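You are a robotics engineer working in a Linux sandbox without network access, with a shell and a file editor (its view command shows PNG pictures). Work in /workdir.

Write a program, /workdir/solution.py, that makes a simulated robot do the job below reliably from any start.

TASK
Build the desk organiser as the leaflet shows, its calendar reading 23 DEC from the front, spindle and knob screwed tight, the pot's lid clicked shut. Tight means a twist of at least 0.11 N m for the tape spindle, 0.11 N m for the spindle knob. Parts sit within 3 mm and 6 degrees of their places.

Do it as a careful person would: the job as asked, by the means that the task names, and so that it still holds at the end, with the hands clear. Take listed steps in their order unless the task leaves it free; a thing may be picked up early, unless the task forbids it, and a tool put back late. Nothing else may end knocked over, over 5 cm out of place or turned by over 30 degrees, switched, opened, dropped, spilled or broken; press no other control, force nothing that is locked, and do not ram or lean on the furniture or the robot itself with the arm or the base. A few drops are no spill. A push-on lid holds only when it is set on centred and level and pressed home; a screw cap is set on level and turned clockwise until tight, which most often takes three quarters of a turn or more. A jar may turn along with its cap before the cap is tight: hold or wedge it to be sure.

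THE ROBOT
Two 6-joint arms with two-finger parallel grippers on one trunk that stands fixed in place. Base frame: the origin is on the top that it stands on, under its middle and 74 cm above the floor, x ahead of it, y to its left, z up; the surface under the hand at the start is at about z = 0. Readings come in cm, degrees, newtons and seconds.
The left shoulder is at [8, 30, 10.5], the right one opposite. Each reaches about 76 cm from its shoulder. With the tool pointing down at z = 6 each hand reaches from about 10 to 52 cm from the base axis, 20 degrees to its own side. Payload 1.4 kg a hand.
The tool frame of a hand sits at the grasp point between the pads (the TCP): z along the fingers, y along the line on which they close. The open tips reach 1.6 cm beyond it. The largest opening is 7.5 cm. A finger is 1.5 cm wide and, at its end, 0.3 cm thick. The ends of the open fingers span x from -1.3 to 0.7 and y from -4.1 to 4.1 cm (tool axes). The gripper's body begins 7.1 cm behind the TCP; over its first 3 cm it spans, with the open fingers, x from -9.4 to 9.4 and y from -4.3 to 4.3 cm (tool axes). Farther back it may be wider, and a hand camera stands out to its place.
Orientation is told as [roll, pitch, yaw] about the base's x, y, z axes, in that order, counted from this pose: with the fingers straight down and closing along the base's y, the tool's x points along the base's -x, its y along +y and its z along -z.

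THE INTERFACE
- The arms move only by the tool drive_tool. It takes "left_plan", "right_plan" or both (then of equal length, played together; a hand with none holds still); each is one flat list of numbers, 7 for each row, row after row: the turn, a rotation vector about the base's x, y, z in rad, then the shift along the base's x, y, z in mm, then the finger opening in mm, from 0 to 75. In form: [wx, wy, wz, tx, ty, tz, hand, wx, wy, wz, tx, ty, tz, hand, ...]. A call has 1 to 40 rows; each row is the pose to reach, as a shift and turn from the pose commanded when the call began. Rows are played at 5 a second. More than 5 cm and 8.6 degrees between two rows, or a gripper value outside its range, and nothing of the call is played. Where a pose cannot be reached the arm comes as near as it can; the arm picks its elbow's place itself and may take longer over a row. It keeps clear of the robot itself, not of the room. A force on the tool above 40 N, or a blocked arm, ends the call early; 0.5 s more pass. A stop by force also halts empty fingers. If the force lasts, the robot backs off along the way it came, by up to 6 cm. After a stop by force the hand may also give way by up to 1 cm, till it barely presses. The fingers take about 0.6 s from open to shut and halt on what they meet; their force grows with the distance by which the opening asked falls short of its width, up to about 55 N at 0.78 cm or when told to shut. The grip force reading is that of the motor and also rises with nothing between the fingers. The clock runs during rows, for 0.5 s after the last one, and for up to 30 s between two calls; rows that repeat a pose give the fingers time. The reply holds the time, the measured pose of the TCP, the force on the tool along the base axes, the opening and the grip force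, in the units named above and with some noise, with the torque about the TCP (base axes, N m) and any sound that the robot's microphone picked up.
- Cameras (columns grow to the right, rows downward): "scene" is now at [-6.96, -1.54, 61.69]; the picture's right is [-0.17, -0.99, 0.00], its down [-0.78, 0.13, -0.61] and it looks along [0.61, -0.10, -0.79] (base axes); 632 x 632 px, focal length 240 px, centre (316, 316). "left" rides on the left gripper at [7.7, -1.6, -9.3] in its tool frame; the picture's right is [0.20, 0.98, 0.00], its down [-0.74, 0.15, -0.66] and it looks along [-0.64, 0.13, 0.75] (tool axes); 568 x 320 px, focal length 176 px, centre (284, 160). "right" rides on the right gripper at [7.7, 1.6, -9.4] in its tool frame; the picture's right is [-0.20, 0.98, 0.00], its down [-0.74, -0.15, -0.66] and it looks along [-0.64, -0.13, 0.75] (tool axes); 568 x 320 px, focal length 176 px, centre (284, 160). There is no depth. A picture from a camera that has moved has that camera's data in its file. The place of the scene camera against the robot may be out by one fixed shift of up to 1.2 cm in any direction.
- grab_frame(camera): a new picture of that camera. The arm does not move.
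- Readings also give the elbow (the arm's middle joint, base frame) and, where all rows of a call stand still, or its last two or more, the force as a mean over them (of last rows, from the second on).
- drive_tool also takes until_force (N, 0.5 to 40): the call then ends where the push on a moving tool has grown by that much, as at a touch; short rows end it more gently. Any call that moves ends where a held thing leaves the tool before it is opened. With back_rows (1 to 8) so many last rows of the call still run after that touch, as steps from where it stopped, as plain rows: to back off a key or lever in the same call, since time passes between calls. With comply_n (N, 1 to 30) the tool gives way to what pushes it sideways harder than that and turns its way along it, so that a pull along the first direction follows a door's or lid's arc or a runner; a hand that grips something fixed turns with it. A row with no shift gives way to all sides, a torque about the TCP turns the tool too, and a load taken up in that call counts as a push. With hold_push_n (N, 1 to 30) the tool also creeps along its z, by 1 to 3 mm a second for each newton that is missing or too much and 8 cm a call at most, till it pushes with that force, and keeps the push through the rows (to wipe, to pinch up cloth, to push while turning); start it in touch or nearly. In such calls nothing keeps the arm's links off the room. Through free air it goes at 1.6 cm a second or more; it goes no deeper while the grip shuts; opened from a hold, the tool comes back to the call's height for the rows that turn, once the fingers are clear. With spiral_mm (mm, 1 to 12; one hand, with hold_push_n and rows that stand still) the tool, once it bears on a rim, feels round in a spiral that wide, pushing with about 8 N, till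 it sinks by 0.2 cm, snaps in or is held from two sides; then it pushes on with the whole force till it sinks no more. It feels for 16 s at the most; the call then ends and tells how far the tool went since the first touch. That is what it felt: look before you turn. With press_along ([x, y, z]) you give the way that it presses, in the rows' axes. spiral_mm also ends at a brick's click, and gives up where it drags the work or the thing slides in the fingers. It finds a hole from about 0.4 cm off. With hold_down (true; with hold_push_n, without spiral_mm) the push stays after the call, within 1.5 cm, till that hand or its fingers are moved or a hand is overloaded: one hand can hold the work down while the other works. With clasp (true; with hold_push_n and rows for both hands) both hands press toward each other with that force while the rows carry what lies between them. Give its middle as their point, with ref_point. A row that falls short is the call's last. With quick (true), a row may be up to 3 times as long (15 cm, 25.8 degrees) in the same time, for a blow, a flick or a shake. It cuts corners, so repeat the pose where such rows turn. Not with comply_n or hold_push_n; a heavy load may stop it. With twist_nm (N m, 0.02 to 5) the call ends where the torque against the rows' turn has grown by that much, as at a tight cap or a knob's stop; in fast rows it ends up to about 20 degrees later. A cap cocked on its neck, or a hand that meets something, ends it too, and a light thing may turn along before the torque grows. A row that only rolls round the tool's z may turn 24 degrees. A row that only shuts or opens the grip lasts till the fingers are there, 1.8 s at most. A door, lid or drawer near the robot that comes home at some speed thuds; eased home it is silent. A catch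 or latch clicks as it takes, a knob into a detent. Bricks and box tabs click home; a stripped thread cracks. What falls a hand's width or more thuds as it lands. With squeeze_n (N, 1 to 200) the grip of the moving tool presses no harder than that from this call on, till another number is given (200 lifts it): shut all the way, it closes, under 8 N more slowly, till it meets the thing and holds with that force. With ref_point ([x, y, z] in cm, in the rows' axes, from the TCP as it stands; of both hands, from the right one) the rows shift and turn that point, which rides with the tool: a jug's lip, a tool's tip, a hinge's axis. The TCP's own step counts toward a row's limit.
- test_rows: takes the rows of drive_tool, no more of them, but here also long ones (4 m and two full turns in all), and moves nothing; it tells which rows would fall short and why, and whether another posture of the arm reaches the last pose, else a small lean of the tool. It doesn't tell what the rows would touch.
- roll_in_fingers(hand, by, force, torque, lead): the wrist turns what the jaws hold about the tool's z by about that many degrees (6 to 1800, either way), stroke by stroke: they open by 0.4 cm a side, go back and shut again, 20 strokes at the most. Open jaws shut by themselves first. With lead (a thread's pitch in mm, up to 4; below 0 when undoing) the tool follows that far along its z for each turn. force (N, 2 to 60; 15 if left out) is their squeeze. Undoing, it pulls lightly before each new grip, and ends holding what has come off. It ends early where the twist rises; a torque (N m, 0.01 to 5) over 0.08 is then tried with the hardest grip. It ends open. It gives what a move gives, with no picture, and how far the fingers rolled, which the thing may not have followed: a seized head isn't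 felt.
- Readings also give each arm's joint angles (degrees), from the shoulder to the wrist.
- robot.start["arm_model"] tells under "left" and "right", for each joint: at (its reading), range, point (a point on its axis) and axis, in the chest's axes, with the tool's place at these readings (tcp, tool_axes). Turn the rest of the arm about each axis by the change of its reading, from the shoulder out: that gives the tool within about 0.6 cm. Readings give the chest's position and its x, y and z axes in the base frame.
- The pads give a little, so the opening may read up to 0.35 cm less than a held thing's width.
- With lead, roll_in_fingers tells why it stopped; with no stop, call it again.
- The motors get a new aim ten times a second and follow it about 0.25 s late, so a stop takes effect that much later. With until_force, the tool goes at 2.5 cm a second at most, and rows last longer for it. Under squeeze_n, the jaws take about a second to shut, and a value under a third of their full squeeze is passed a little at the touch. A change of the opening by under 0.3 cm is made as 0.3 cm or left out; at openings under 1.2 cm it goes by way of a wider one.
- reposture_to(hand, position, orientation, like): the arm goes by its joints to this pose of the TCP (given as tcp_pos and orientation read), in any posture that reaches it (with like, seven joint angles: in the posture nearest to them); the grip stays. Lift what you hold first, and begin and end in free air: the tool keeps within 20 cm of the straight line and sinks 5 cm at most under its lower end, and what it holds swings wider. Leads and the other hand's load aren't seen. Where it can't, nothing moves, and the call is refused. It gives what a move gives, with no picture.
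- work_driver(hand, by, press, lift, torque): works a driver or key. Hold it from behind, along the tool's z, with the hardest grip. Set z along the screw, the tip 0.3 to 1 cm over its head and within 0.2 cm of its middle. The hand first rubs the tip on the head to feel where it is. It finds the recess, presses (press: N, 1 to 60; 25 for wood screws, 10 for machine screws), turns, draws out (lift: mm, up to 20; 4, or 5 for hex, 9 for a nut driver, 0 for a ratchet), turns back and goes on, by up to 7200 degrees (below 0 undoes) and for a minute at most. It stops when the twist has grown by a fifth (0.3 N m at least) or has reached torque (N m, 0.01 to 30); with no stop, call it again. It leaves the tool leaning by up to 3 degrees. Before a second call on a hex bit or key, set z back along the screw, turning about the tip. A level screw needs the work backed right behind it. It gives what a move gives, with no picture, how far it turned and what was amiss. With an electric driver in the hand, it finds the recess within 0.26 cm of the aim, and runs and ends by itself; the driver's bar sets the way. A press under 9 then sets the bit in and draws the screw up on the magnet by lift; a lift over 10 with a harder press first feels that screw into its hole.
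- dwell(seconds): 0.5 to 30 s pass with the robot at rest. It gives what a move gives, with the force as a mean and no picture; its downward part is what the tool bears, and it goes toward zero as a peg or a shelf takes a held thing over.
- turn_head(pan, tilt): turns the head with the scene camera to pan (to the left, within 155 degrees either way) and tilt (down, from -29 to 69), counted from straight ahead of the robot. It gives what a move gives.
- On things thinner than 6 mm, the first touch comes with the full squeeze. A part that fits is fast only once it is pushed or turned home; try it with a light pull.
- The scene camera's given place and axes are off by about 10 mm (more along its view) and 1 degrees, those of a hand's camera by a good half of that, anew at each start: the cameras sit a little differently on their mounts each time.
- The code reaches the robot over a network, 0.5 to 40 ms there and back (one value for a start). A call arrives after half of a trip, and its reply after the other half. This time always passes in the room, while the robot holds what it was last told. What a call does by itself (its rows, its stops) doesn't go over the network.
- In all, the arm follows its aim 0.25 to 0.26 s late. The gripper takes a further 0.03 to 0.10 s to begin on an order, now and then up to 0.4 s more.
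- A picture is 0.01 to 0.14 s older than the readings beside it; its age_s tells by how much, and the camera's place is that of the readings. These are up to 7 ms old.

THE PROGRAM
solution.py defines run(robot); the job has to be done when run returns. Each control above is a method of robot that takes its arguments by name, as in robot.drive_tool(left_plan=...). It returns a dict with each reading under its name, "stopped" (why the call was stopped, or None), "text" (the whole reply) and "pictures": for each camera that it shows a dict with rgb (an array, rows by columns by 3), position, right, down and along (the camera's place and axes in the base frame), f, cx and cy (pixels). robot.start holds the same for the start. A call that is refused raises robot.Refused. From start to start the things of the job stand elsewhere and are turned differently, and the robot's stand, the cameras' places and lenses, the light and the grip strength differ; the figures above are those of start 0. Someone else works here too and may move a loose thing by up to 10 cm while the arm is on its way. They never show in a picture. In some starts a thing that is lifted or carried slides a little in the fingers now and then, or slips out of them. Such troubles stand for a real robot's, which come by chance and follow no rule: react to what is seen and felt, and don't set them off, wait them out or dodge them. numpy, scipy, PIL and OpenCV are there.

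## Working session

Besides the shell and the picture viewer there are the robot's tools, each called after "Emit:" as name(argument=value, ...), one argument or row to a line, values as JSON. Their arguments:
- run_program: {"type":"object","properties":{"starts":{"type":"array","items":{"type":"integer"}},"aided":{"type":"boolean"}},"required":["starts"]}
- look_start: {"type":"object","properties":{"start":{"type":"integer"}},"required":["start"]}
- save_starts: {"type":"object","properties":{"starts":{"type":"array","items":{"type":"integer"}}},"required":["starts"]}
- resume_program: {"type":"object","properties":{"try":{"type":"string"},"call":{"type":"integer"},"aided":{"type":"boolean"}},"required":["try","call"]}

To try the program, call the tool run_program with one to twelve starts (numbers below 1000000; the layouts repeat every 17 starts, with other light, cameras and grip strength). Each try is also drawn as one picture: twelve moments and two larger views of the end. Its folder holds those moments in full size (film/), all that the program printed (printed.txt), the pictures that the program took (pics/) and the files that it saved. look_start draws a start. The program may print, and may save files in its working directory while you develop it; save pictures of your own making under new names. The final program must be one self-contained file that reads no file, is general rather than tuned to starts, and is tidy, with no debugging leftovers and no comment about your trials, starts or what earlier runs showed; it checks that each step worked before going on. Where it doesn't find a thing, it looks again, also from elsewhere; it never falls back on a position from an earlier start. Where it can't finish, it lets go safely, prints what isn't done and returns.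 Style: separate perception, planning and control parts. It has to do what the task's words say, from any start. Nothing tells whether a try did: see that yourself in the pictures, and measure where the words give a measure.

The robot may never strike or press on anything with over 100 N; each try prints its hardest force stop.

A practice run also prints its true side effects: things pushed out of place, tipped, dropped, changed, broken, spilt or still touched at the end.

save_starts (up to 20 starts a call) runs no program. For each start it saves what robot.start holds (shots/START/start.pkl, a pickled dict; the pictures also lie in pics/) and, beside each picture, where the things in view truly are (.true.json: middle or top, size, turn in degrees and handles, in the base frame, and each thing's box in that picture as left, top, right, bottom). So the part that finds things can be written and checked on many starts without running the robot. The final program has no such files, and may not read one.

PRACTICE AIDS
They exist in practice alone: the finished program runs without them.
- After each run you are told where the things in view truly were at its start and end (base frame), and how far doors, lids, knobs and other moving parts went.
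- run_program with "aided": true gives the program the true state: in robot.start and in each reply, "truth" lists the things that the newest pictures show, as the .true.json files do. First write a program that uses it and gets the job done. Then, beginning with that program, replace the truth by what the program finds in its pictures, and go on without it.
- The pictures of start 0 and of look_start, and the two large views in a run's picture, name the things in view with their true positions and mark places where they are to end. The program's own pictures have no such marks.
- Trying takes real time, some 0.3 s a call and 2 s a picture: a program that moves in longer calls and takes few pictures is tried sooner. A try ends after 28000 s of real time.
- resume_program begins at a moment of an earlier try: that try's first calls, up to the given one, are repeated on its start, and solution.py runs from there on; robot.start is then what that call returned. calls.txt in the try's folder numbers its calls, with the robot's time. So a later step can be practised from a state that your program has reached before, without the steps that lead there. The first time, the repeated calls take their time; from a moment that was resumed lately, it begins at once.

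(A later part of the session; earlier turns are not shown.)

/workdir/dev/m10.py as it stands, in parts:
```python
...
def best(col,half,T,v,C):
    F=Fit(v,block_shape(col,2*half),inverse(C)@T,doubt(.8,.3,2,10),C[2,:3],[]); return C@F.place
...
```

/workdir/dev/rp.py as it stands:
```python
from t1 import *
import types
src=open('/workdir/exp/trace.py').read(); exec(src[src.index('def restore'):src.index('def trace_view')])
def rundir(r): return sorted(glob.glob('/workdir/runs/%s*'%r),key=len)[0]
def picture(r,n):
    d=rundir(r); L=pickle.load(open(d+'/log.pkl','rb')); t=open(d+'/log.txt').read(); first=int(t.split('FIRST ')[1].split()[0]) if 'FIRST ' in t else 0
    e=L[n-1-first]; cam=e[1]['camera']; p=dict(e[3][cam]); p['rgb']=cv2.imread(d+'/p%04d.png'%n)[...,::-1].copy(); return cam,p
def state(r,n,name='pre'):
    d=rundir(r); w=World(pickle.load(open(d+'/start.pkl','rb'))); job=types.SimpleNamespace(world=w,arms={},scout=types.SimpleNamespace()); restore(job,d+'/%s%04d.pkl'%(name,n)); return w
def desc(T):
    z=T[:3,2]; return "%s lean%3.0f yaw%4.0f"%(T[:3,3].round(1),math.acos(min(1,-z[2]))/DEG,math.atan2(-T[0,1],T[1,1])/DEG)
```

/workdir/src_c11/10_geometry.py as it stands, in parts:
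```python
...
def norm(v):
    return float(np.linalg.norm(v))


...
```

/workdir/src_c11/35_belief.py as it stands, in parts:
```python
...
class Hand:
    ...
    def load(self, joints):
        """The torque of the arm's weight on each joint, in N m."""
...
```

Emit:
run_program(
  starts=[214,215,216,217,218,219,220,221,222,223,224,225],
)

```text
start 214: the program ran to its end; ended at 1067 s after 462 calls; force stops 0; side effects: none; picture: runs/033_start214/film.png
truly, at the start (base frame, cm): organiser base middle [28.5, -18.0, 1.5], turned -90.0 degrees; letter divider middle [32.8, 32.0, 2.9], turned -91.0 degrees; letter divider middle [21.6, 32.2, 3.7], turned -91.0 degrees; letter divider middle [38.4, 31.9, 4.4], turned -91.0 degrees; letter divider middle [27.2, 32.1, 5.2], turned -91.0 degrees; pencil cup middle [39.6, -46.8, 5.3], turned -74.0 degrees; pencil cup middle [45.6, -57.8, 4.1], turned 78.0 degrees; pencil cup middle [44.1, -39.0, 3.6], turned 146.0 degrees; date cube middle [39.6, -9.2, 1.8], turned -112.0 degrees; date cube middle [29.2, 19.1, 3.4], turned -1.0 degrees; month bar middle [21.7, 19.2, 3.1], turned -91.0 degrees; clip pot middle [31.5, -39.2, 2.4], turned 90.0 degrees; tape roll middle [45.0, -65.6, 0.8], turned -147.0 degrees; tape roll middle [23.7, -40.5, 1.6], turned 90.0 degrees; tape roll middle [24.7, -57.8, 1.6], turned 17.0 degrees; clip pot lid middle [31.5, -45.4, 2.1], turned 90.0 degrees
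truly, at the end (base frame, cm): organiser base middle [28.0, -18.6, 1.5], turned -92.0 degrees; letter divider middle [23.5, -8.0, 3.3], turned 88.0 degrees; letter divider middle [26.7, -8.0, 4.1], turned 88.0 degrees; letter divider middle [29.8, -8.1, 4.8], turned 88.0 degrees; letter divider middle [33.1, -8.2, 5.6], turned 88.0 degrees; pencil cup middle [31.8, -17.1, 5.9], turned 135.0 degrees; pencil cup middle [31.7, -23.4, 5.2], turned 166.0 degrees; pencil cup middle [31.5, -29.6, 4.4], turned -105.0 degrees; date cube middle [26.3, -15.7, 3.3], turned -91.0 degrees; date cube middle [26.1, -19.7, 3.3], turned -91.0 degrees; month bar middle [22.5, -17.6, 2.2], turned -92.0 degrees; clip pot middle [24.1, -25.0, 3.0], turned 98.0 degrees; tape roll middle [23.9, -31.1, 2.8], turned -98.0 degrees; tape roll middle [23.9, -31.0, 4.3], turned 99.0 degrees; tape roll middle [23.9, -31.0, 5.8], turned -14.0 degrees; clip pot lid middle [24.1, -25.0, 5.3], turned -151.0 degrees
The organiser is built.

start 215: the program ran to its end; ended at 1015 s after 442 calls; force stops 0; side effects: none; picture: runs/033_start215/film.png
truly, at the start (base frame, cm): organiser base middle [29.3, -17.6, 1.5], turned -95.0 degrees; letter divider middle [34.3, 32.9, 2.9], turned -90.0 degrees; letter divider middle [23.1, 32.8, 3.7], turned -90.0 degrees; letter divider middle [39.9, 32.9, 4.4], turned -90.0 degrees; letter divider middle [28.7, 32.9, 5.2], turned -90.0 degrees; pencil cup middle [31.9, -65.6, 4.5], turned -12.0 degrees; pencil cup middle [40.7, -66.1, 3.8], turned 72.0 degrees; pencil cup middle [39.3, -40.5, 3.8], turned 90.0 degrees; date cube middle [16.9, 15.5, 1.8], turned 8.0 degrees; date cube middle [31.1, 19.9, 3.4], turned 0.0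 degrees; month bar middle [23.6, 19.8, 3.1], turned -90.0 degrees; clip pot middle [31.5, -39.2, 2.4], turned 90.0 degrees; tape roll middle [24.1, -61.9, 1.3], turned 136.0 degrees; tape roll middle [38.7, -47.3, 1.6], turned -64.0 degrees; tape roll middle [23.7, -48.5, 1.6], turned 90.0 degrees; clip pot lid middle [31.5, -45.4, 2.1], turned 90.0 degrees
truly, at the end (base frame, cm): organiser base middle [28.9, -18.0, 1.5], turned -97.0 degrees; letter divider middle [25.5, -7.0, 3.3], turned 83.0 degrees; letter divider middle [28.7, -7.4, 4.1], turned 83.0 degrees; letter divider middle [31.9, -7.8, 4.8], turned 83.0 degrees; letter divider middle [35.0, -8.2, 5.6], turned 82.0 degrees; pencil cup middle [33.0, -17.0, 5.9], turned 61.0 degrees; pencil cup middle [32.1, -23.2, 5.2], turned -165.0 degrees; pencil cup middle [31.3, -29.2, 4.4], turned -87.0 degrees; date cube middle [27.5, -15.0, 3.3], turned -97.0 degrees; date cube middle [27.0, -19.0, 3.3], turned -97.0 degrees; month bar middle [23.6, -16.6, 2.2], turned -97.0 degrees; clip pot middle [24.5, -24.1, 3.0], turned -76.0 degrees; tape roll middle [23.8, -30.0, 2.8], turned 118.0 degrees; tape roll middle [23.7, -30.0, 4.3], turned 59.0 degrees; tape roll middle [23.8, -30.0, 5.8], turned 163.0 degrees; clip pot lid middle [24.5, -24.1, 5.3], turned 143.0 degrees
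The organiser is built.

start 216: the program ran to its end; ended at 1093 s after 480 calls; force stops 0; side effects: none; picture: runs/033_start216/film.png
truly, at the start (base frame, cm): organiser base middle [29.2, -16.5, 1.5], turned -90.0 degrees; letter divider middle [34.7, 31.7, 2.9], turned -95.0 degrees; letter divider middle [23.6, 32.7, 3.7], turned -95.0 degrees; letter divider middle [40.3, 31.1, 4.4], turned -95.0 degrees; letter divider middle [29.2, 32.2, 5.2], turned -95.0 degrees; pencil cup middle [39.3, -48.5, 5.3], turned 90.0 degrees; pencil cup middle [42.9, -65.8, 3.8], turned 152.0 degrees; pencil cup middle [45.2, -40.7, 3.4], turned 117.0 degrees; date cube middle [15.4, 6.5, 1.8], turned -177.0 degrees; date cube middle [30.3, 19.0, 3.4], turned -5.0 degrees; month bar middle [22.8, 19.7, 3.1], turned -95.0 degrees; clip pot middle [31.5, -39.2, 2.4], turned 90.0 degrees; tape roll middle [21.0, -62.2, 1.3], turned -76.0 degrees; tape roll middle [23.0, -38.0, 1.6], turned 67.0 degrees; tape roll middle [23.7, -48.5, 1.6], turned 90.0 degrees; clip pot lid middle [31.5, -45.4, 2.1], turned 90.0 degrees
truly, at the end (base frame, cm): organiser base middle [28.6, -17.3, 1.5], turned -92.0 degrees; letter divider middle [24.2, -6.6, 3.3], turned 87.0 degrees; letter divider middle [27.4, -6.7, 4.1], turned 88.0 degrees; letter divider middle [30.6, -6.9, 4.8], turned 87.0 degrees; letter divider middle [33.8, -7.0, 5.6], turned 88.0 degrees; pencil cup middle [32.4, -16.0, 5.9], turned -58.0 degrees; pencil cup middle [32.1, -22.1, 5.2], turned -139.0 degrees; pencil cup middle [31.9, -28.4, 4.4], turned -155.0 degrees; date cube middle [26.9, -14.5, 3.3], turned -92.0 degrees; date cube middle [26.8, -18.4, 3.3], turned -92.0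 degrees; month bar middle [23.2, -16.2, 2.2], turned -92.0 degrees; clip pot middle [24.7, -23.7, 3.0], turned -94.0 degrees; tape roll middle [24.4, -29.7, 2.8], turned 12.0 degrees; tape roll middle [24.5, -29.6, 4.3], turned 65.0 degrees; tape roll middle [24.5, -29.8, 5.8], turned 128.0 degrees; clip pot lid middle [24.7, -23.7, 5.3], turned -135.0 degrees
The organiser is built.

start 217: the program ran to its end; ended at 1099 s after 469 calls; force stops 0; side effects: none; picture: runs/033_start217/film.png
truly, at the start (base frame, cm): organiser base middle [29.1, -17.6, 1.5], turned -89.0 degrees; letter divider middle [32.7, 32.2, 2.9], turned -89.0 degrees; letter divider middle [21.5, 32.1, 3.7], turned -89.0 degrees; letter divider middle [38.3, 32.2, 4.4], turned -89.0 degrees; letter divider middle [27.1, 32.1, 5.2], turned -89.0 degrees; pencil cup middle [39.3, -48.5, 5.3], turned 90.0 degrees; pencil cup middle [44.0, -64.7, 3.8], turned 62.0 degrees; pencil cup middle [35.1, -65.7, 3.0], turned 148.0 degrees; date cube middle [46.7, 33.7, 1.8], turned 35.0 degrees; date cube middle [29.5, 19.2, 3.4], turned 1.0 degrees; month bar middle [22.0, 19.1, 3.1], turned -89.0 degrees; clip pot middle [31.5, -39.2, 2.4], turned 90.0 degrees; tape roll middle [26.4, -66.5, 0.8], turned 11.0 degrees; tape roll middle [23.7, -40.5, 1.6], turned 90.0 degrees; tape roll middle [37.8, -41.8, 1.6], turned 74.0 degrees; clip pot lid middle [31.5, -45.4, 2.1], turned 90.0 degrees
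truly, at the end (base frame, cm): organiser base middle [28.8, -18.1, 1.5], turned -90.0 degrees; letter divider middle [24.1, -7.6, 3.3], turned 90.0 degrees; letter divider middle [27.3, -7.5, 4.1], turned 90.0 degrees; letter divider middle [30.5, -7.6, 4.8], turned 90.0 degrees; letter divider middle [33.7, -7.5, 5.6], turned 90.0 degrees; pencil cup middle [32.7, -16.5, 5.9], turned -51.0 degrees; pencil cup middle [32.6, -22.8, 5.2], turned -179.0 degrees; pencil cup middle [32.6, -28.9, 4.4], turned -143.0 degrees; date cube middle [27.1, -15.3, 3.3], turned -90.0 degrees; date cube middle [27.0, -19.2, 3.3], turned -90.0 degrees; month bar middle [23.4, -17.2, 2.2], turned -90.0 degrees; clip pot middle [25.2, -24.6, 3.0], turned -91.0 degrees; tape roll middle [25.2, -30.7, 2.8], turned 96.0 degrees; tape roll middle [25.1, -30.6, 4.3], turned 99.0 degrees; tape roll middle [25.2, -30.7, 5.8], turned 33.0 degrees; clip pot lid middle [25.2, -24.6, 5.3], turned -131.0 degrees
The organiser is built.

start 218: the program ran to its end; ended at 1093 s after 473 calls; force stops 0; side effects: none; picture: runs/033_start218/film.png
truly, at the start (base frame, cm): organiser base middle [30.5, -17.4, 1.5], turned -90.0 degrees; letter divider middle [34.3, 32.0, 2.9], turned -90.0 degrees; letter divider middle [23.1, 32.0, 3.7], turned -90.0 degrees; letter divider middle [39.9, 32.0, 4.4], turned -90.0 degrees; letter divider middle [28.7, 32.0, 5.2], turned -90.0 degrees; pencil cup middle [39.3, -48.5, 5.3], turned 90.0 degrees; pencil cup middle [40.3, -63.1, 4.2], turned 158.0 degrees; pencil cup middle [42.4, -36.8, 3.8], turned -95.0 degrees; date cube middle [16.0, 15.1, 1.8], turned 35.0 degrees; date cube middle [31.0, 19.0, 3.4], turned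 0.0 degrees; month bar middle [23.5, 19.0, 3.1], turned -90.0 degrees; clip pot middle [31.5, -39.2, 2.4], turned 90.0 degrees; tape roll middle [22.6, -66.3, 0.8], turned -32.0 degrees; tape roll middle [24.3, -38.8, 1.6], turned -53.0 degrees; tape roll middle [20.7, -50.1, 1.6], turned 61.0 degrees; clip pot lid middle [31.5, -45.4, 2.1], turned 90.0 degrees
truly, at the end (base frame, cm): organiser base middle [30.3, -17.8, 1.5], turned -91.0 degrees; letter divider middle [25.6, -7.3, 3.3], turned 89.0 degrees; letter divider middle [28.8, -7.3, 4.1], turned 89.0 degrees; letter divider middle [32.0, -7.3, 4.8], turned 89.0 degrees; letter divider middle [35.2, -7.3, 5.6], turned 89.0 degrees; pencil cup middle [34.1, -16.4, 5.9], turned -51.0 degrees; pencil cup middle [34.0, -22.6, 5.2], turned -53.0 degrees; pencil cup middle [34.0, -28.8, 4.4], turned -76.0 degrees; date cube middle [28.6, -15.0, 3.3], turned -91.0 degrees; date cube middle [28.4, -19.0, 3.3], turned -91.0 degrees; month bar middle [24.9, -16.9, 2.2], turned -90.0 degrees; clip pot middle [26.5, -24.4, 3.0], turned -99.0 degrees; tape roll middle [26.5, -30.3, 2.8], turned 88.0 degrees; tape roll middle [26.5, -30.4, 4.3], turned -64.0 degrees; tape roll middle [26.5, -30.4, 5.8], turned 150.0 degrees; clip pot lid middle [26.5, -24.4, 5.3], turned -130.0 degrees
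The organiser is built.

start 219: the program ran to its end; ended at 1078 s after 468 calls; force stops 0; side effects: none; picture: runs/033_start219/film.png
truly, at the start (base frame, cm): organiser base middle [28.6, -15.9, 1.5], turned -90.0 degrees; letter divider middle [34.3, 31.9, 2.9], turned -92.0 degrees; letter divider middle [23.1, 32.3, 3.7], turned -92.0 degrees; letter divider middle [39.9, 31.7, 4.4], turned -92.0 degrees; letter divider middle [28.7, 32.1, 5.2], turned -92.0 degrees; pencil cup middle [42.8, -43.6, 5.3], turned -114.0 degrees; pencil cup middle [42.4, -65.9, 3.8], turned -9.0 degrees; pencil cup middle [23.5, -64.3, 3.0], turned -92.0 degrees; date cube middle [38.3, 21.7, 3.4], turned -2.0 degrees; date cube middle [30.6, 19.0, 3.4], turned -2.0 degrees; month bar middle [23.1, 19.3, 3.1], turned -92.0 degrees; clip pot middle [31.2, -38.3, 2.4], turned 94.0 degrees; tape roll middle [23.3, -54.4, 1.6], turned -154.0 degrees; tape roll middle [21.2, -37.9, 1.6], turned 68.0 degrees; tape roll middle [20.3, -46.2, 1.6], turned -158.0 degrees; clip pot lid middle [31.6, -44.5, 2.1], turned 94.0 degrees
truly, at the end (base frame, cm): organiser base middle [28.3, -16.2, 1.5], turned -91.0 degrees; letter divider middle [23.8, -5.6, 3.3], turned 88.0 degrees; letter divider middle [27.0, -5.6, 4.1], turned 88.0 degrees; letter divider middle [30.2, -5.7, 4.8], turned 88.0 degrees; letter divider middle [33.4, -5.8, 5.6], turned 89.0 degrees; pencil cup middle [32.2, -14.7, 5.9], turned 104.0 degrees; pencil cup middle [32.1, -20.9, 5.2], turned -169.0 degrees; pencil cup middle [31.9, -27.2, 4.4], turned 167.0 degrees; date cube middle [26.7, -13.4, 3.3], turned -91.0 degrees; date cube middle [26.6, -17.4, 3.3], turned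 -91.0 degrees; month bar middle [22.9, -15.3, 2.2], turned -91.0 degrees; clip pot middle [24.6, -22.7, 3.0], turned -89.0 degrees; tape roll middle [24.5, -28.7, 2.8], turned -55.0 degrees; tape roll middle [24.4, -28.7, 4.3], turned 136.0 degrees; tape roll middle [24.5, -28.7, 5.8], turned -90.0 degrees; clip pot lid middle [24.6, -22.7, 5.3], turned -167.0 degrees
The organiser is built.

start 220: the program ran to its end; ended at 1090 s after 466 calls; force stops 0; side effects: none; picture: runs/033_start220/film.png
truly, at the start (base frame, cm): organiser base middle [30.8, -15.4, 1.5], turned -94.0 degrees; letter divider middle [34.3, 32.0, 2.9], turned -90.0 degrees; letter divider middle [23.1, 32.0, 3.7], turned -90.0 degrees; letter divider middle [39.9, 32.0, 4.4], turned -90.0 degrees; letter divider middle [28.7, 32.0, 5.2], turned -90.0 degrees; pencil cup middle [40.7, -57.7, 5.3], turned -130.0 degrees; pencil cup middle [29.8, -66.0, 3.8], turned 105.0 degrees; pencil cup middle [45.4, -48.1, 3.4], turned 32.0 degrees; date cube middle [37.7, 24.1, 3.4], turned 6.0 degrees; date cube middle [31.0, 19.0, 3.4], turned 0.0 degrees; month bar middle [23.5, 19.0, 3.1], turned -90.0 degrees; clip pot middle [30.8, -38.7, 2.4], turned 92.0 degrees; tape roll middle [23.7, -56.3, 1.6], turned 92.0 degrees; tape roll middle [23.0, -40.4, 1.6], turned 92.0 degrees; tape roll middle [20.3, -47.3, 1.6], turned -122.0 degrees; clip pot lid middle [31.0, -44.9, 2.1], turned 92.0 degrees
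truly, at the end (base frame, cm): organiser base middle [30.4, -15.7, 1.5], turned -95.0 degrees; letter divider middle [26.6, -4.9, 3.3], turned 85.0 degrees; letter divider middle [29.8, -5.1, 4.1], turned 85.0 degrees; letter divider middle [32.9, -5.4, 4.8], turned 85.0 degrees; letter divider middle [36.2, -5.7, 5.6], turned 85.0 degrees; pencil cup middle [34.3, -14.5, 5.9], turned 84.0 degrees; pencil cup middle [33.8, -20.8, 5.2], turned -162.0 degrees; pencil cup middle [33.2, -27.0, 4.4], turned 104.0 degrees; date cube middle [28.9, -12.8, 3.3], turned -95.0 degrees; date cube middle [28.6, -16.8, 3.3], turned -95.0 degrees; month bar middle [25.1, -14.4, 2.2], turned -95.0 degrees; clip pot middle [26.2, -22.0, 3.0], turned -125.0 degrees; tape roll middle [25.7, -27.9, 2.8], turned 96.0 degrees; tape roll middle [25.7, -28.0, 4.3], turned 176.0 degrees; tape roll middle [25.7, -27.9, 5.8], turned -6.0 degrees; clip pot lid middle [26.2, -22.0, 5.3], turned 156.0 degrees
The organiser is built.

start 221: the program ran to its end; ended at 1096 s after 476 calls; force stops 0; side effects: none; picture: runs/033_start221/film.png
truly, at the start (base frame, cm): organiser base middle [28.4, -18.3, 1.5], turned -89.0 degrees; letter divider middle [34.8, 32.1, 2.9], turned -94.0 degrees; letter divider middle [23.7, 33.0, 3.7], turned -94.0 degrees; letter divider middle [40.4, 31.7, 4.4], turned -94.0 degrees; letter divider middle [29.2, 32.5, 5.2], turned -94.0 degrees; pencil cup middle [39.3, -48.5, 5.3], turned 90.0 degrees; pencil cup middle [42.1, -60.5, 4.6], turned 132.0 degrees; pencil cup middle [39.3, -40.5, 3.8], turned 90.0 degrees; date cube middle [40.3, -12.2, 1.8], turned -155.0 degrees; date cube middle [30.5, 19.4, 3.4], turned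 -4.0 degrees; month bar middle [23.1, 20.0, 3.1], turned -94.0 degrees; clip pot middle [31.5, -39.2, 2.4], turned 90.0 degrees; tape roll middle [20.5, -54.0, 1.6], turned -178.0 degrees; tape roll middle [21.1, -43.1, 1.6], turned 99.0 degrees; tape roll middle [29.9, -65.0, 0.8], turned -1.0 degrees; clip pot lid middle [31.5, -45.4, 2.1], turned 90.0 degrees
truly, at the end (base frame, cm): organiser base middle [28.2, -18.8, 1.5], turned -90.0 degrees; letter divider middle [23.4, -8.3, 3.3], turned 90.0 degrees; letter divider middle [26.6, -8.3, 4.1], turned 90.0 degrees; letter divider middle [29.8, -8.3, 4.8], turned 90.0 degrees; letter divider middle [33.0, -8.3, 5.6], turned 89.0 degrees; pencil cup middle [31.9, -17.3, 5.9], turned 145.0 degrees; pencil cup middle [31.9, -23.5, 5.2], turned -28.0 degrees; pencil cup middle [31.9, -29.7, 4.4], turned 110.0 degrees; date cube middle [26.4, -15.9, 3.3], turned -90.0 degrees; date cube middle [26.3, -20.0, 3.3], turned -91.0 degrees; month bar middle [22.7, -18.0, 2.2], turned -90.0 degrees; clip pot middle [24.5, -25.4, 3.0], turned -68.0 degrees; tape roll middle [24.5, -31.3, 2.8], turned 153.0 degrees; tape roll middle [24.4, -31.3, 4.3], turned 99.0 degrees; tape roll middle [24.5, -31.4, 5.8], turned 172.0 degrees; clip pot lid middle [24.5, -25.4, 5.3], turned -119.0 degrees
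The organiser is built.

start 222: the program ran to its end; ended at 1123 s after 478 calls; force stops 0; side effects: none; picture: runs/033_start222/film.png
truly, at the start (base frame, cm): organiser base middle [27.5, -17.0, 1.5], turned -90.0 degrees; letter divider middle [34.3, 32.0, 2.9], turned -90.0 degrees; letter divider middle [23.1, 32.0, 3.7], turned -90.0 degrees; letter divider middle [39.9, 32.0, 4.4], turned -90.0 degrees; letter divider middle [28.7, 32.0, 5.2], turned -90.0 degrees; pencil cup middle [49.7, -57.4, 2.4], turned 86.0 degrees; pencil cup middle [21.2, -59.7, 4.6], turned 95.0 degrees; pencil cup middle [39.3, -34.9, 3.6], turned -65.0 degrees; date cube middle [43.1, 8.7, 1.8], turned 159.0 degrees; date cube middle [31.0, 19.0, 3.4], turned 0.0 degrees; month bar middle [23.5, 19.0, 3.1], turned -90.0 degrees; clip pot middle [31.5, -39.2, 2.4], turned 90.0 degrees; tape roll middle [43.4, -64.8, 0.8], turned 67.0 degrees; tape roll middle [23.7, -40.5, 1.6], turned 90.0 degrees; tape roll middle [40.1, -48.4, 1.6], turned 90.0 degrees; clip pot lid middle [31.5, -45.4, 2.1], turned 90.0 degrees
truly, at the end (base frame, cm): organiser base middle [27.3, -17.4, 1.5], turned -91.0 degrees; letter divider middle [22.8, -6.9, 3.3], turned 89.0 degrees; letter divider middle [25.9, -6.9, 4.1], turned 89.0 degrees; letter divider middle [29.2, -6.9, 4.8], turned 89.0 degrees; letter divider middle [32.3, -7.0, 5.6], turned 89.0 degrees; pencil cup middle [31.2, -16.0, 5.9], turned 56.0 degrees; pencil cup middle [31.0, -22.2, 5.2], turned -176.0 degrees; pencil cup middle [30.9, -28.4, 4.4], turned 152.0 degrees; date cube middle [25.6, -14.6, 3.3], turned -91.0 degrees; date cube middle [25.5, -18.5, 3.3], turned -91.0 degrees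; month bar middle [21.9, -16.5, 2.2], turned -91.0 degrees; clip pot middle [23.6, -23.9, 3.0], turned -151.0 degrees; tape roll middle [23.4, -30.0, 2.8], turned -44.0 degrees; tape roll middle [23.4, -29.9, 4.3], turned 129.0 degrees; tape roll middle [23.5, -30.0, 5.8], turned -120.0 degrees; clip pot lid middle [23.6, -23.9, 5.3], turned 169.0 degrees
The organiser is built.

start 223: the program ran to its end; ended at 1042 s after 440 calls; force stops 0; side effects: none; picture: runs/033_start223/film.png
truly, at the start (base frame, cm): organiser base middle [29.1, -16.0, 1.5], turned -92.0 degrees; letter divider middle [34.3, 31.9, 2.9], turned -94.0 degrees; letter divider middle [23.1, 32.7, 3.7], turned -94.0 degrees; letter divider middle [39.9, 31.5, 4.4], turned -94.0 degrees; letter divider middle [28.7, 32.3, 5.2], turned -94.0 degrees; pencil cup middle [42.6, -48.9, 5.3], turned -136.0 degrees; pencil cup middle [25.1, -55.4, 4.6], turned -170.0 degrees; pencil cup middle [42.3, -37.3, 3.8], turned 160.0 degrees; date cube middle [48.6, 34.5, 1.8], turned 27.0 degrees; date cube middle [30.0, 19.2, 3.4], turned -4.0 degrees; month bar middle [22.5, 19.8, 3.1], turned -94.0 degrees; clip pot middle [31.5, -39.2, 2.4], turned 90.0 degrees; tape roll middle [22.3, -66.0, 0.8], turned -159.0 degrees; tape roll middle [23.7, -40.5, 1.6], turned 90.0 degrees; tape roll middle [23.7, -48.5, 1.6], turned 90.0 degrees; clip pot lid middle [31.5, -45.4, 2.1], turned 90.0 degrees
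truly, at the end (base frame, cm): organiser base middle [28.9, -16.4, 1.5], turned -92.0 degrees; letter divider middle [24.5, -5.7, 3.3], turned 88.0 degrees; letter divider middle [27.7, -5.8, 4.1], turned 88.0 degrees; letter divider middle [30.9, -6.0, 4.8], turned 88.0 degrees; letter divider middle [34.1, -6.0, 5.6], turned 88.0 degrees; pencil cup middle [32.7, -15.1, 5.9], turned 72.0 degrees; pencil cup middle [32.4, -21.2, 5.2], turned 69.0 degrees; pencil cup middle [32.2, -27.5, 4.4], turned -171.0 degrees; date cube middle [27.2, -13.5, 3.3], turned -92.0 degrees; date cube middle [27.0, -17.5, 3.3], turned -92.0 degrees; month bar middle [23.4, -15.4, 2.2], turned -92.0 degrees; clip pot middle [25.0, -22.9, 3.0], turned 142.0 degrees; tape roll middle [24.7, -28.8, 2.8], turned -1.0 degrees; tape roll middle [24.7, -28.8, 4.3], turned 119.0 degrees; tape roll middle [24.7, -28.8, 5.8], turned 39.0 degrees; clip pot lid middle [25.0, -22.9, 5.3], turned -171.0 degrees
The organiser is built.

start 224: the program ran to its end; ended at 1149 s after 490 calls; force stops 0; side effects: none; picture: runs/033_start224/film.png
truly, at the start (base frame, cm): organiser base middle [30.3, -16.2, 1.5], turned -93.0 degrees; letter divider middle [34.3, 32.0, 2.9], turned -90.0 degrees; letter divider middle [23.1, 32.0, 3.7], turned -90.0 degrees; letter divider middle [39.9, 32.0, 4.4], turned -90.0 degrees; letter divider middle [28.7, 32.0, 5.2], turned -90.0 degrees; pencil cup middle [48.3, -54.4, 2.4], turned -91.0 degrees; pencil cup middle [27.2, -66.8, 3.8], turned -57.0 degrees; pencil cup middle [38.5, -40.8, 3.8], turned 87.0 degrees; date cube middle [46.6, 20.1, 1.8], turned 124.0 degrees; date cube middle [31.0, 19.0, 3.4], turned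 0.0 degrees; month bar middle [23.5, 19.0, 3.1], turned -90.0 degrees; clip pot middle [30.8, -39.1, 2.4], turned 87.0 degrees; tape roll middle [22.0, -55.9, 1.6], turned 87.0 degrees; tape roll middle [21.0, -39.5, 1.6], turned -94.0 degrees; tape roll middle [42.2, -58.3, 1.3], turned -104.0 degrees; clip pot lid middle [30.4, -45.3, 2.1], turned 87.0 degrees
truly, at the end (base frame, cm): organiser base middle [29.9, -16.7, 1.5], turned -95.0 degrees; letter divider middle [26.0, -5.9, 3.3], turned -95.0 degrees; letter divider middle [29.2, -6.1, 4.1], turned 85.0 degrees; letter divider middle [32.4, -6.3, 4.8], turned 85.0 degrees; letter divider middle [35.6, -6.6, 5.6], turned 85.0 degrees; pencil cup middle [33.9, -15.5, 5.9], turned -179.0 degrees; pencil cup middle [33.4, -21.6, 5.2], turned -162.0 degrees; pencil cup middle [32.9, -27.8, 4.4], turned -78.0 degrees; date cube middle [28.4, -13.7, 3.3], turned -95.0 degrees; date cube middle [28.1, -17.8, 3.3], turned -95.0 degrees; month bar middle [24.6, -15.5, 2.2], turned -95.0 degrees; clip pot middle [25.7, -23.0, 3.0], turned -79.0 degrees; tape roll middle [25.2, -28.9, 2.8], turned 102.0 degrees; tape roll middle [25.3, -29.0, 4.3], turned -89.0 degrees; tape roll middle [25.2, -29.0, 5.8], turned 160.0 degrees; clip pot lid middle [25.7, -23.0, 5.3], turned 132.0 degrees
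The organiser is built.

start 225: the program ran to its end; ended at 1205 s after 517 calls; force stops 0; side effects: none; picture: runs/033_start225/film.png
truly, at the start (base frame, cm): organiser base middle [29.3, -18.0, 1.5], turned -88.0 degrees; letter divider middle [32.0, 33.2, 2.9], turned -85.0 degrees; letter divider middle [20.8, 32.3, 3.7], turned -85.0 degrees; letter divider middle [37.6, 33.7, 4.4], turned -85.0 degrees; letter divider middle [26.4, 32.8, 5.2], turned -85.0 degrees; pencil cup middle [22.2, -55.3, 5.3], turned -133.0 degrees; pencil cup middle [41.8, -48.2, 4.6], turned 97.0 degrees; pencil cup middle [40.5, -39.1, 3.8], turned 79.0 degrees; date cube middle [45.4, 14.3, 1.8], turned 82.0 degrees; date cube middle [29.7, 20.0, 3.4], turned 5.0 degrees; month bar middle [22.2, 19.4, 3.1], turned -85.0 degrees; clip pot middle [31.5, -39.2, 2.4], turned 90.0 degrees; tape roll middle [36.6, -65.7, 0.8], turned -26.0 degrees; tape roll middle [20.7, -45.0, 1.6], turned 103.0 degrees; tape roll middle [25.2, -65.2, 0.8], turned -152.0 degrees; clip pot lid middle [31.5, -45.4, 2.1], turned 90.0 degrees
truly, at the end (base frame, cm): organiser base middle [28.8, -18.7, 1.5], turned -90.0 degrees; letter divider middle [24.0, -8.1, 3.3], turned 90.0 degrees; letter divider middle [27.2, -8.1, 4.1], turned 90.0 degrees; letter divider middle [30.4, -8.2, 4.8], turned 90.0 degrees; letter divider middle [33.6, -8.1, 5.6], turned 90.0 degrees; pencil cup middle [32.6, -17.1, 5.9], turned -86.0 degrees; pencil cup middle [32.6, -23.4, 5.2], turned 165.0 degrees; pencil cup middle [32.6, -29.6, 4.4], turned -92.0 degrees; date cube middle [27.0, -15.8, 3.3], turned -90.0 degrees; date cube middle [27.0, -19.9, 3.3], turned -90.0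 degrees; month bar middle [23.3, -17.9, 2.2], turned -90.0 degrees; clip pot middle [25.2, -25.2, 3.0], turned -91.0 degrees; tape roll middle [25.3, -31.3, 2.8], turned 134.0 degrees; tape roll middle [25.2, -31.2, 4.3], turned 103.0 degrees; tape roll middle [25.1, -31.2, 5.8], turned 177.0 degrees; clip pot lid middle [25.2, -25.2, 5.3], turned -171.0 degrees
The organiser is built.
```

```bash
cd /workdir && OMP_NUM_THREADS=1 python3 dev/ends.py 033; cat dev/ends.py; ls runs/033_start224 runs/033_start224/film
```

```text
(400, 640, 3)
import glob,sys,cv2,numpy as np,json,re
ims=[]
for d in sorted(glob.glob('/workdir/runs/%s*'%sys.argv[1])):
    a=cv2.imread(sorted(glob.glob(d+'/film/*.png'))[-1]); h=cv2.cvtColor(a,cv2.COLOR_BGR2HSV)
    m=((h[...,1]>150)&(h[...,2]>90)&((abs(h[...,0].astype(int)-90)<8)|(abs(h[...,0].astype(int)-12)<4))).astype('f4'); m[:a.shape[0]//5]=0; m[:,:a.shape[1]//3]=0
    m=cv2.blur(m,(61,41)); y,x=np.unravel_index(m.argmax(),m.shape); k=a.shape[1]/632
    c=a[max(0,y-int(38*k)):y+int(58*k),max(0,x-int(75*k)):x+int(85*k)]; c=cv2.resize(c,(640,384),interpolation=cv2.INTER_CUBIC)
    cv2.putText(c,d.split('start')[1],(4,22),0,.8,(0,0,255),2); ims.append(c)
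while len(ims)%3: ims.append(ims[0]*0)
cv2.imwrite('/workdir/v/a.png',np.vstack([np.hstack(ims[i:i+3]) for i in range(0,len(ims),3)])); print(a.shape)
runs/033_start224:
calls.txt
film
film.png
pics
printed.txt
solution.py

runs/033_start224/film:
00_0s.png
01_37s.png
02_72s.png
03_178s.png
04_270s.png
05_382s.png
06_546s.png
07_631s.png
08_678s.png
09_836s.png
10_984s.png
11_1149s.png
```

View /workdir/v/a.png

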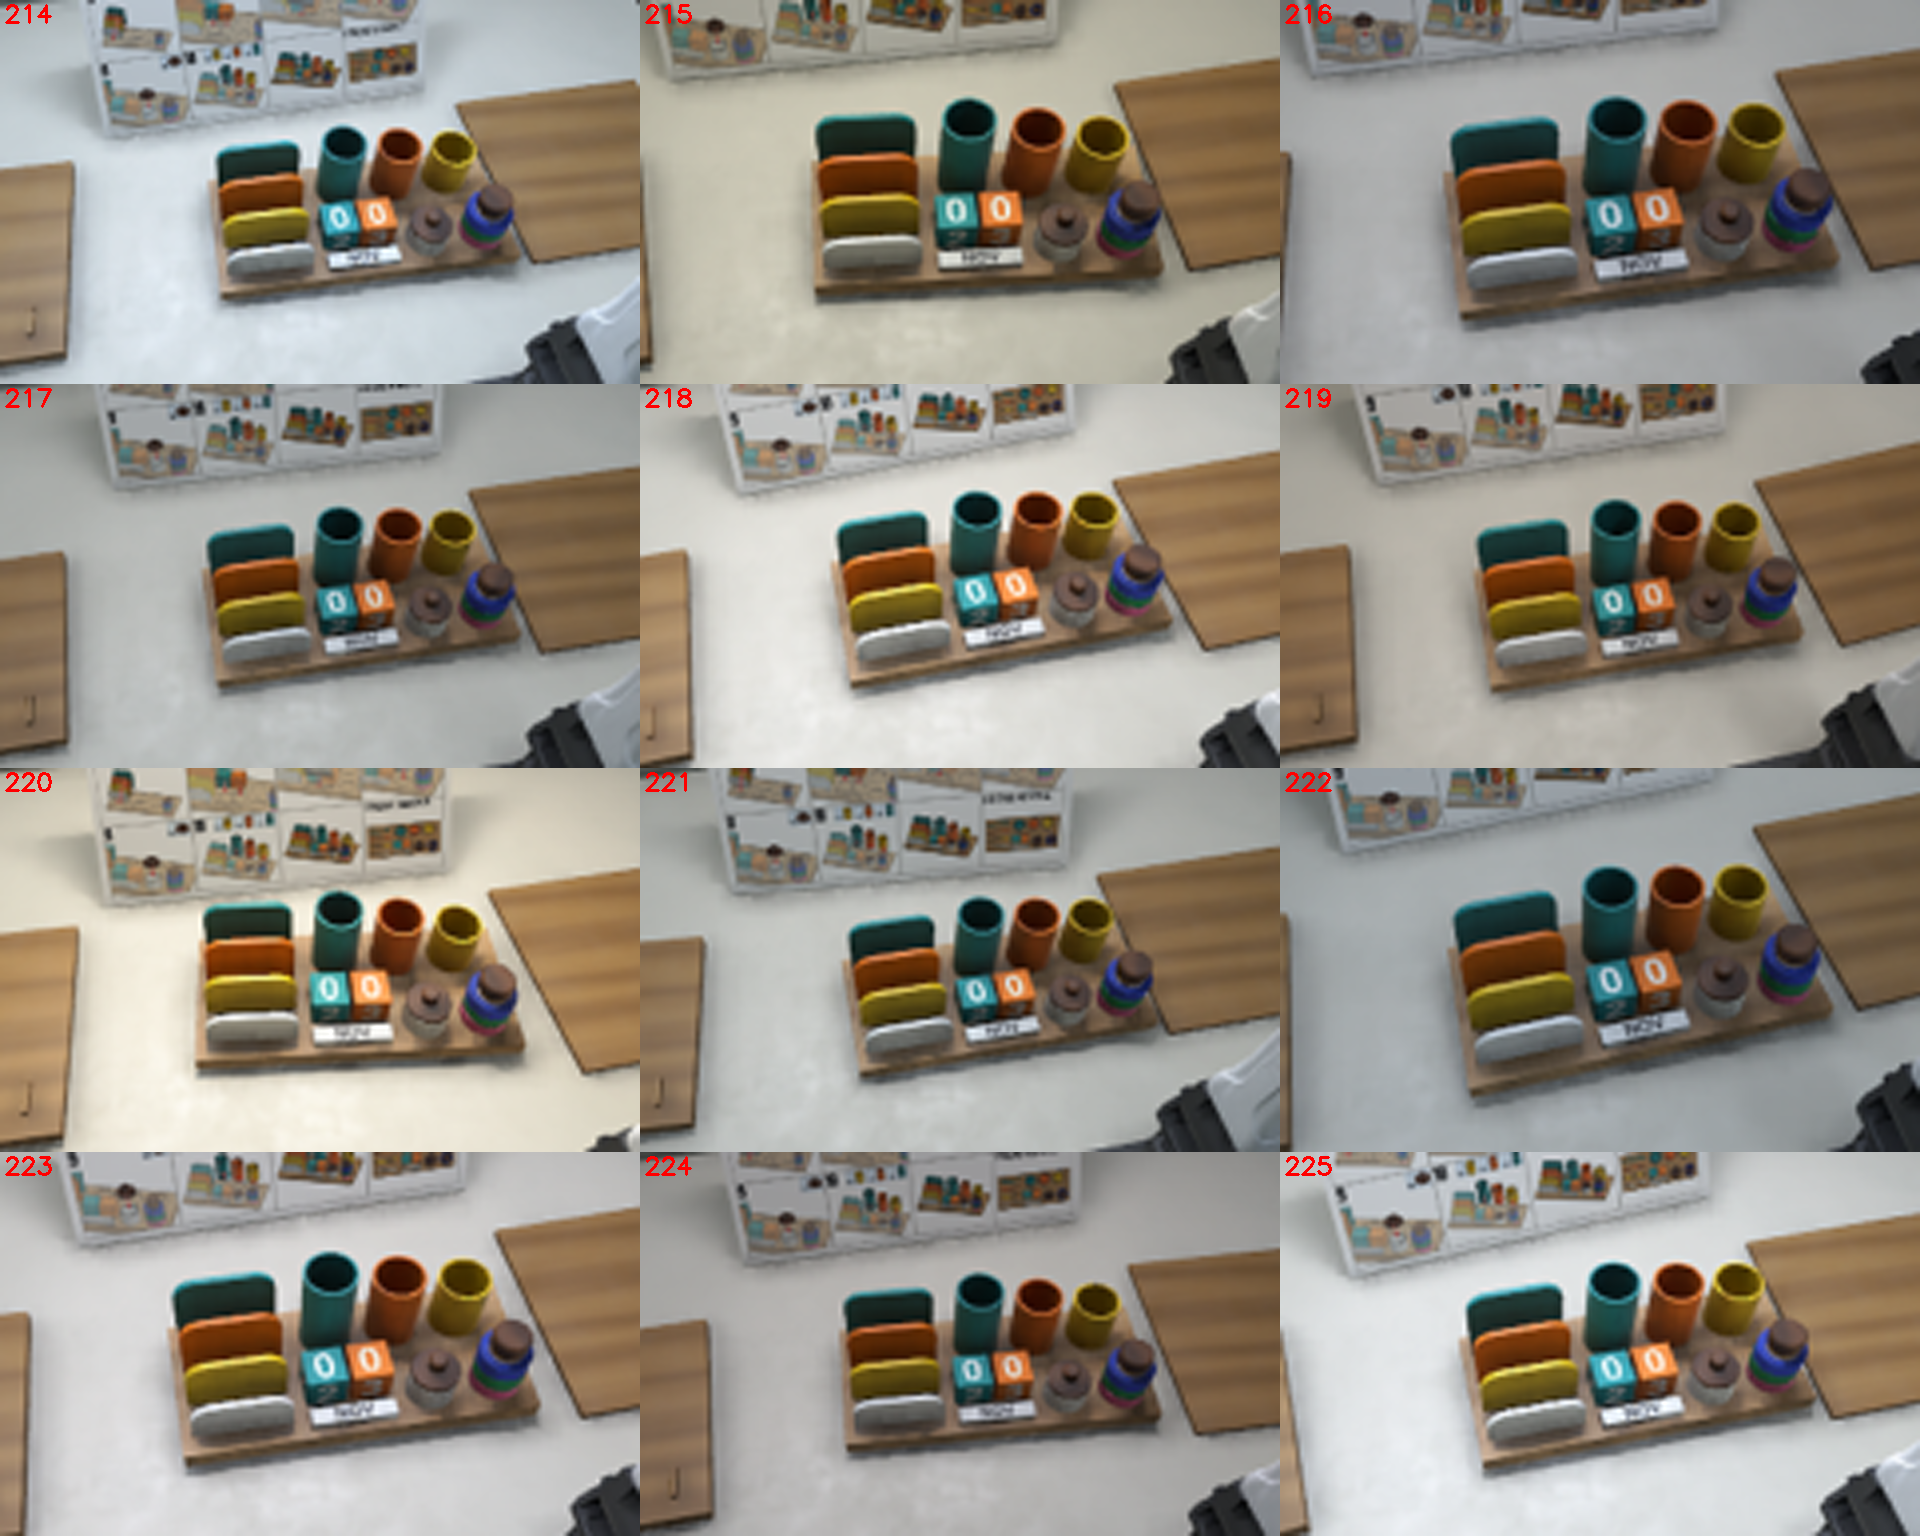

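```bash
cd /workdir && head -c 1500 runs/033_start224/calls.txt; echo; ls runs/033_start224/pics | wc -l; ls runs/033_start224/pics | tail -12; cat runs/033_start224/printed.txt; grep -n -i -E "twist|snap|click|thud|slip|drop|left the" runs/033_start224/calls.txt | cut -c1-260 | head -20; cat dev/fronts.py
```

```text
1 2.0 s drive_tool
2 4.9 s drive_tool
3 5.0 s grab_frame
4 7.0 s drive_tool
5 10.9 s drive_tool
6 10.9 s grab_frame
7 11.0 s grab_frame
8 19.4 s drive_tool
9 19.4 s grab_frame
10 24.4 s drive_tool
11 30.2 s drive_tool
12 30.2 s grab_frame
13 33.9 s drive_tool
14 33.9 s grab_frame
15 36.7 s drive_tool
16 36.7 s grab_frame
17 40.1 s drive_tool
18 40.2 s grab_frame
19 43.5 s drive_tool
20 43.5 s grab_frame
21 48.5 s drive_tool
22 48.5 s grab_frame
23 51.9 s drive_tool
24 52.0 s grab_frame
25 55.5 s drive_tool
26 55.6 s grab_frame
27 58.9 s drive_tool
28 62.3 s drive_tool
29 62.3 s grab_frame
30 66.0 s drive_tool
31 70.0 s drive_tool
32 70.0 s grab_frame
33 72.3 s drive_tool
34 73.9 s drive_tool
35 75.6 s drive_tool
36 82.8 s drive_tool
37 82.9 s grab_frame
38 84.6 s drive_tool
39 84.7 s grab_frame
40 85.8 s drive_tool
41 88.0 s drive_tool
42 88.0 s grab_frame
43 93.0 s drive_tool
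44 96.9 s drive_tool
45 97.0 s grab_frame
46 98.4 s drive_tool
47 110.0 s drive_tool
48 114.1 s drive_tool
49 114.2 s grab_frame
50 115.6 s drive_tool
51 127.2 s drive_tool
52 131.3 s drive_tool
53 131.4 s grab_frame
54 132.8 s drive_tool
55 142.8 s drive_tool
56 146.9 s drive_tool
57 147.0 s grab_frame
58 148.4 s drive_tool
59 161.2 s drive_tool
60 165.3 s drive_tool
61 165.4 s grab_frame
62 166.8 s drive_tool
63 178.0 s drive_tool
64 182.2 s drive_tool
65 182.2 s grab_frame
66 183.7 s drive_tool
67 194.8 s drive_tool
68 199.0 s drive_tool
69 199.0 s grab_frame
70 200.3 s drive_tool
71 211.4 s drive_to
296
518_right.json
518_right.png
525_right.json
525_right.png
527_right.json
527_right.png
529_right.json
529_right.png
531_right.json
531_right.png
533_right.json
533_right.png
The organiser is built.
from rp import *
ims=[]
for d in sorted(glob.glob('/workdir/runs/%s*'%sys.argv[1])):
    run=d.split('/')[-1]; best=(0,None)
    for f in sorted(glob.glob(d+'/pre*.pkl'))[-34:]:
        n=int(f[-8:-4]); w=state(run,n); t=w.things['month bar']
        if not t.seated: continue
        cam,p=picture(run,n); v=View(cam,p); back=inverse(w.cameras[cam].pose); P=back@t.pose
        pts=apply(P,[(x,-0.85,0.4) for x in (-2,0,2)])
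        s=-unit(pts[1])@P[:3,:3]@-Y*v.focal/norm(pts[1])
        if v.shows(pts,20).all() and not hidden(pts,w.blockers(v,t)).any() and s>best[0]: best=(s,v,P)
    if best[1] is None: ims.append(np.zeros((300,450,3),'u1')); continue
    s,v,P=best; u,z=np.meshgrid(np.linspace(-6,6,450),np.linspace(6.5,-1.5,300))
    pts=np.stack([u,-0.8+0*u,z],-1); a=View.sample(v.rgb,v.project(apply(P,pts))); a=(255*(a/255.)**.6).astype('u1')
    cv2.putText(a,run[-3:],(4,22),0,.8,(255,0,0),2); ims.append(a)
grid('a',ims,4)
```

```bash
cd /workdir && cat runs/033_start224/pics/533_right.json; cat > dev/fronts2.py <<'EOF'
import glob,sys,cv2,numpy as np,json
bars={214:(22.5,-17.6),215:(23.6,-16.6),216:(23.2,-16.2),217:(23.4,-17.2),218:(24.9,-16.9),219:(22.9,-15.3),220:(25.1,-14.4),221:(22.7,-18.0),222:(21.9,-16.5),223:(23.4,-15.4),224:(24.6,-15.5),225:(23.3,-17.9)}
ims=[]
for d in sorted(glob.glob('/workdir/runs/%s*'%sys.argv[1])):
    n=int(d.split('start')[1]); P=np.r_[bars.get(n,(23.5,-16.5)),3.0]; best=(-1,)
    for f in sorted(glob.glob(d+'/pics/*t.json'))[-26:]:
        j=json.load(open(f)); g=lambda *k:next(np.array(j[x],float) for x in k if x in j)
        pos=g('position','pos'); R=np.c_[g('right'),g('down'),g('along','forward')]; q=(P-pos)@R
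        if q[2]<3: continue
        px=q[:2]/q[2]*j['f']+(j['cx'],j['cy'])
        if not(45<px[0]<523 and 35<px[1]<230): continue
        s=(P-pos)[0]/np.linalg.norm(P-pos)**2
        if s>best[0]: best=(s,f,pos,R,j)
    s,f,pos,R,j=best; a=cv2.imread(f[:-4]+'png')
    z=(P-pos)/np.linalg.norm(P-pos); x=np.cross(z,[0,0,1.]); x/=np.linalg.norm(x); y=np.cross(z,x)
    u,v=np.meshgrid(np.linspace(-8,8,480),np.linspace(-6,6,360)); q=(P+u[...,None]*x+v[...,None]*y-pos)@R
    c=cv2.remap(a,(q[...,:2]/q[...,2:]*j['f']+(j['cx'],j['cy'])).astype('f4'),None,cv2.INTER_CUBIC); c=(255*(c/255.)**.65).astype('u1')
    cv2.putText(c,'%d %s'%(n,f.split('/')[-1][:-5]),(4,22),0,.7,(0,0,255),2); ims.append(c)
while len(ims)%4: ims.append(ims[0]*0)
cv2.imwrite('/workdir/v/b.png',np.vstack([np.hstack(ims[i:i+4]) for i in range(0,len(ims),4)]))
EOF
OMP_NUM_THREADS=1 python3 dev/fronts2.py 033
```

```text
{"position": [31.09, -39.93, 24.29], "right": [-0.9971, -0.0743, -0.0155], "down": [-0.0632, 0.7019, 0.7095], "along": [-0.0418, 0.7084, -0.7045], "f": 175.5, "cx": 284.0, "cy": 160.0, "age_s": 0.081}
```

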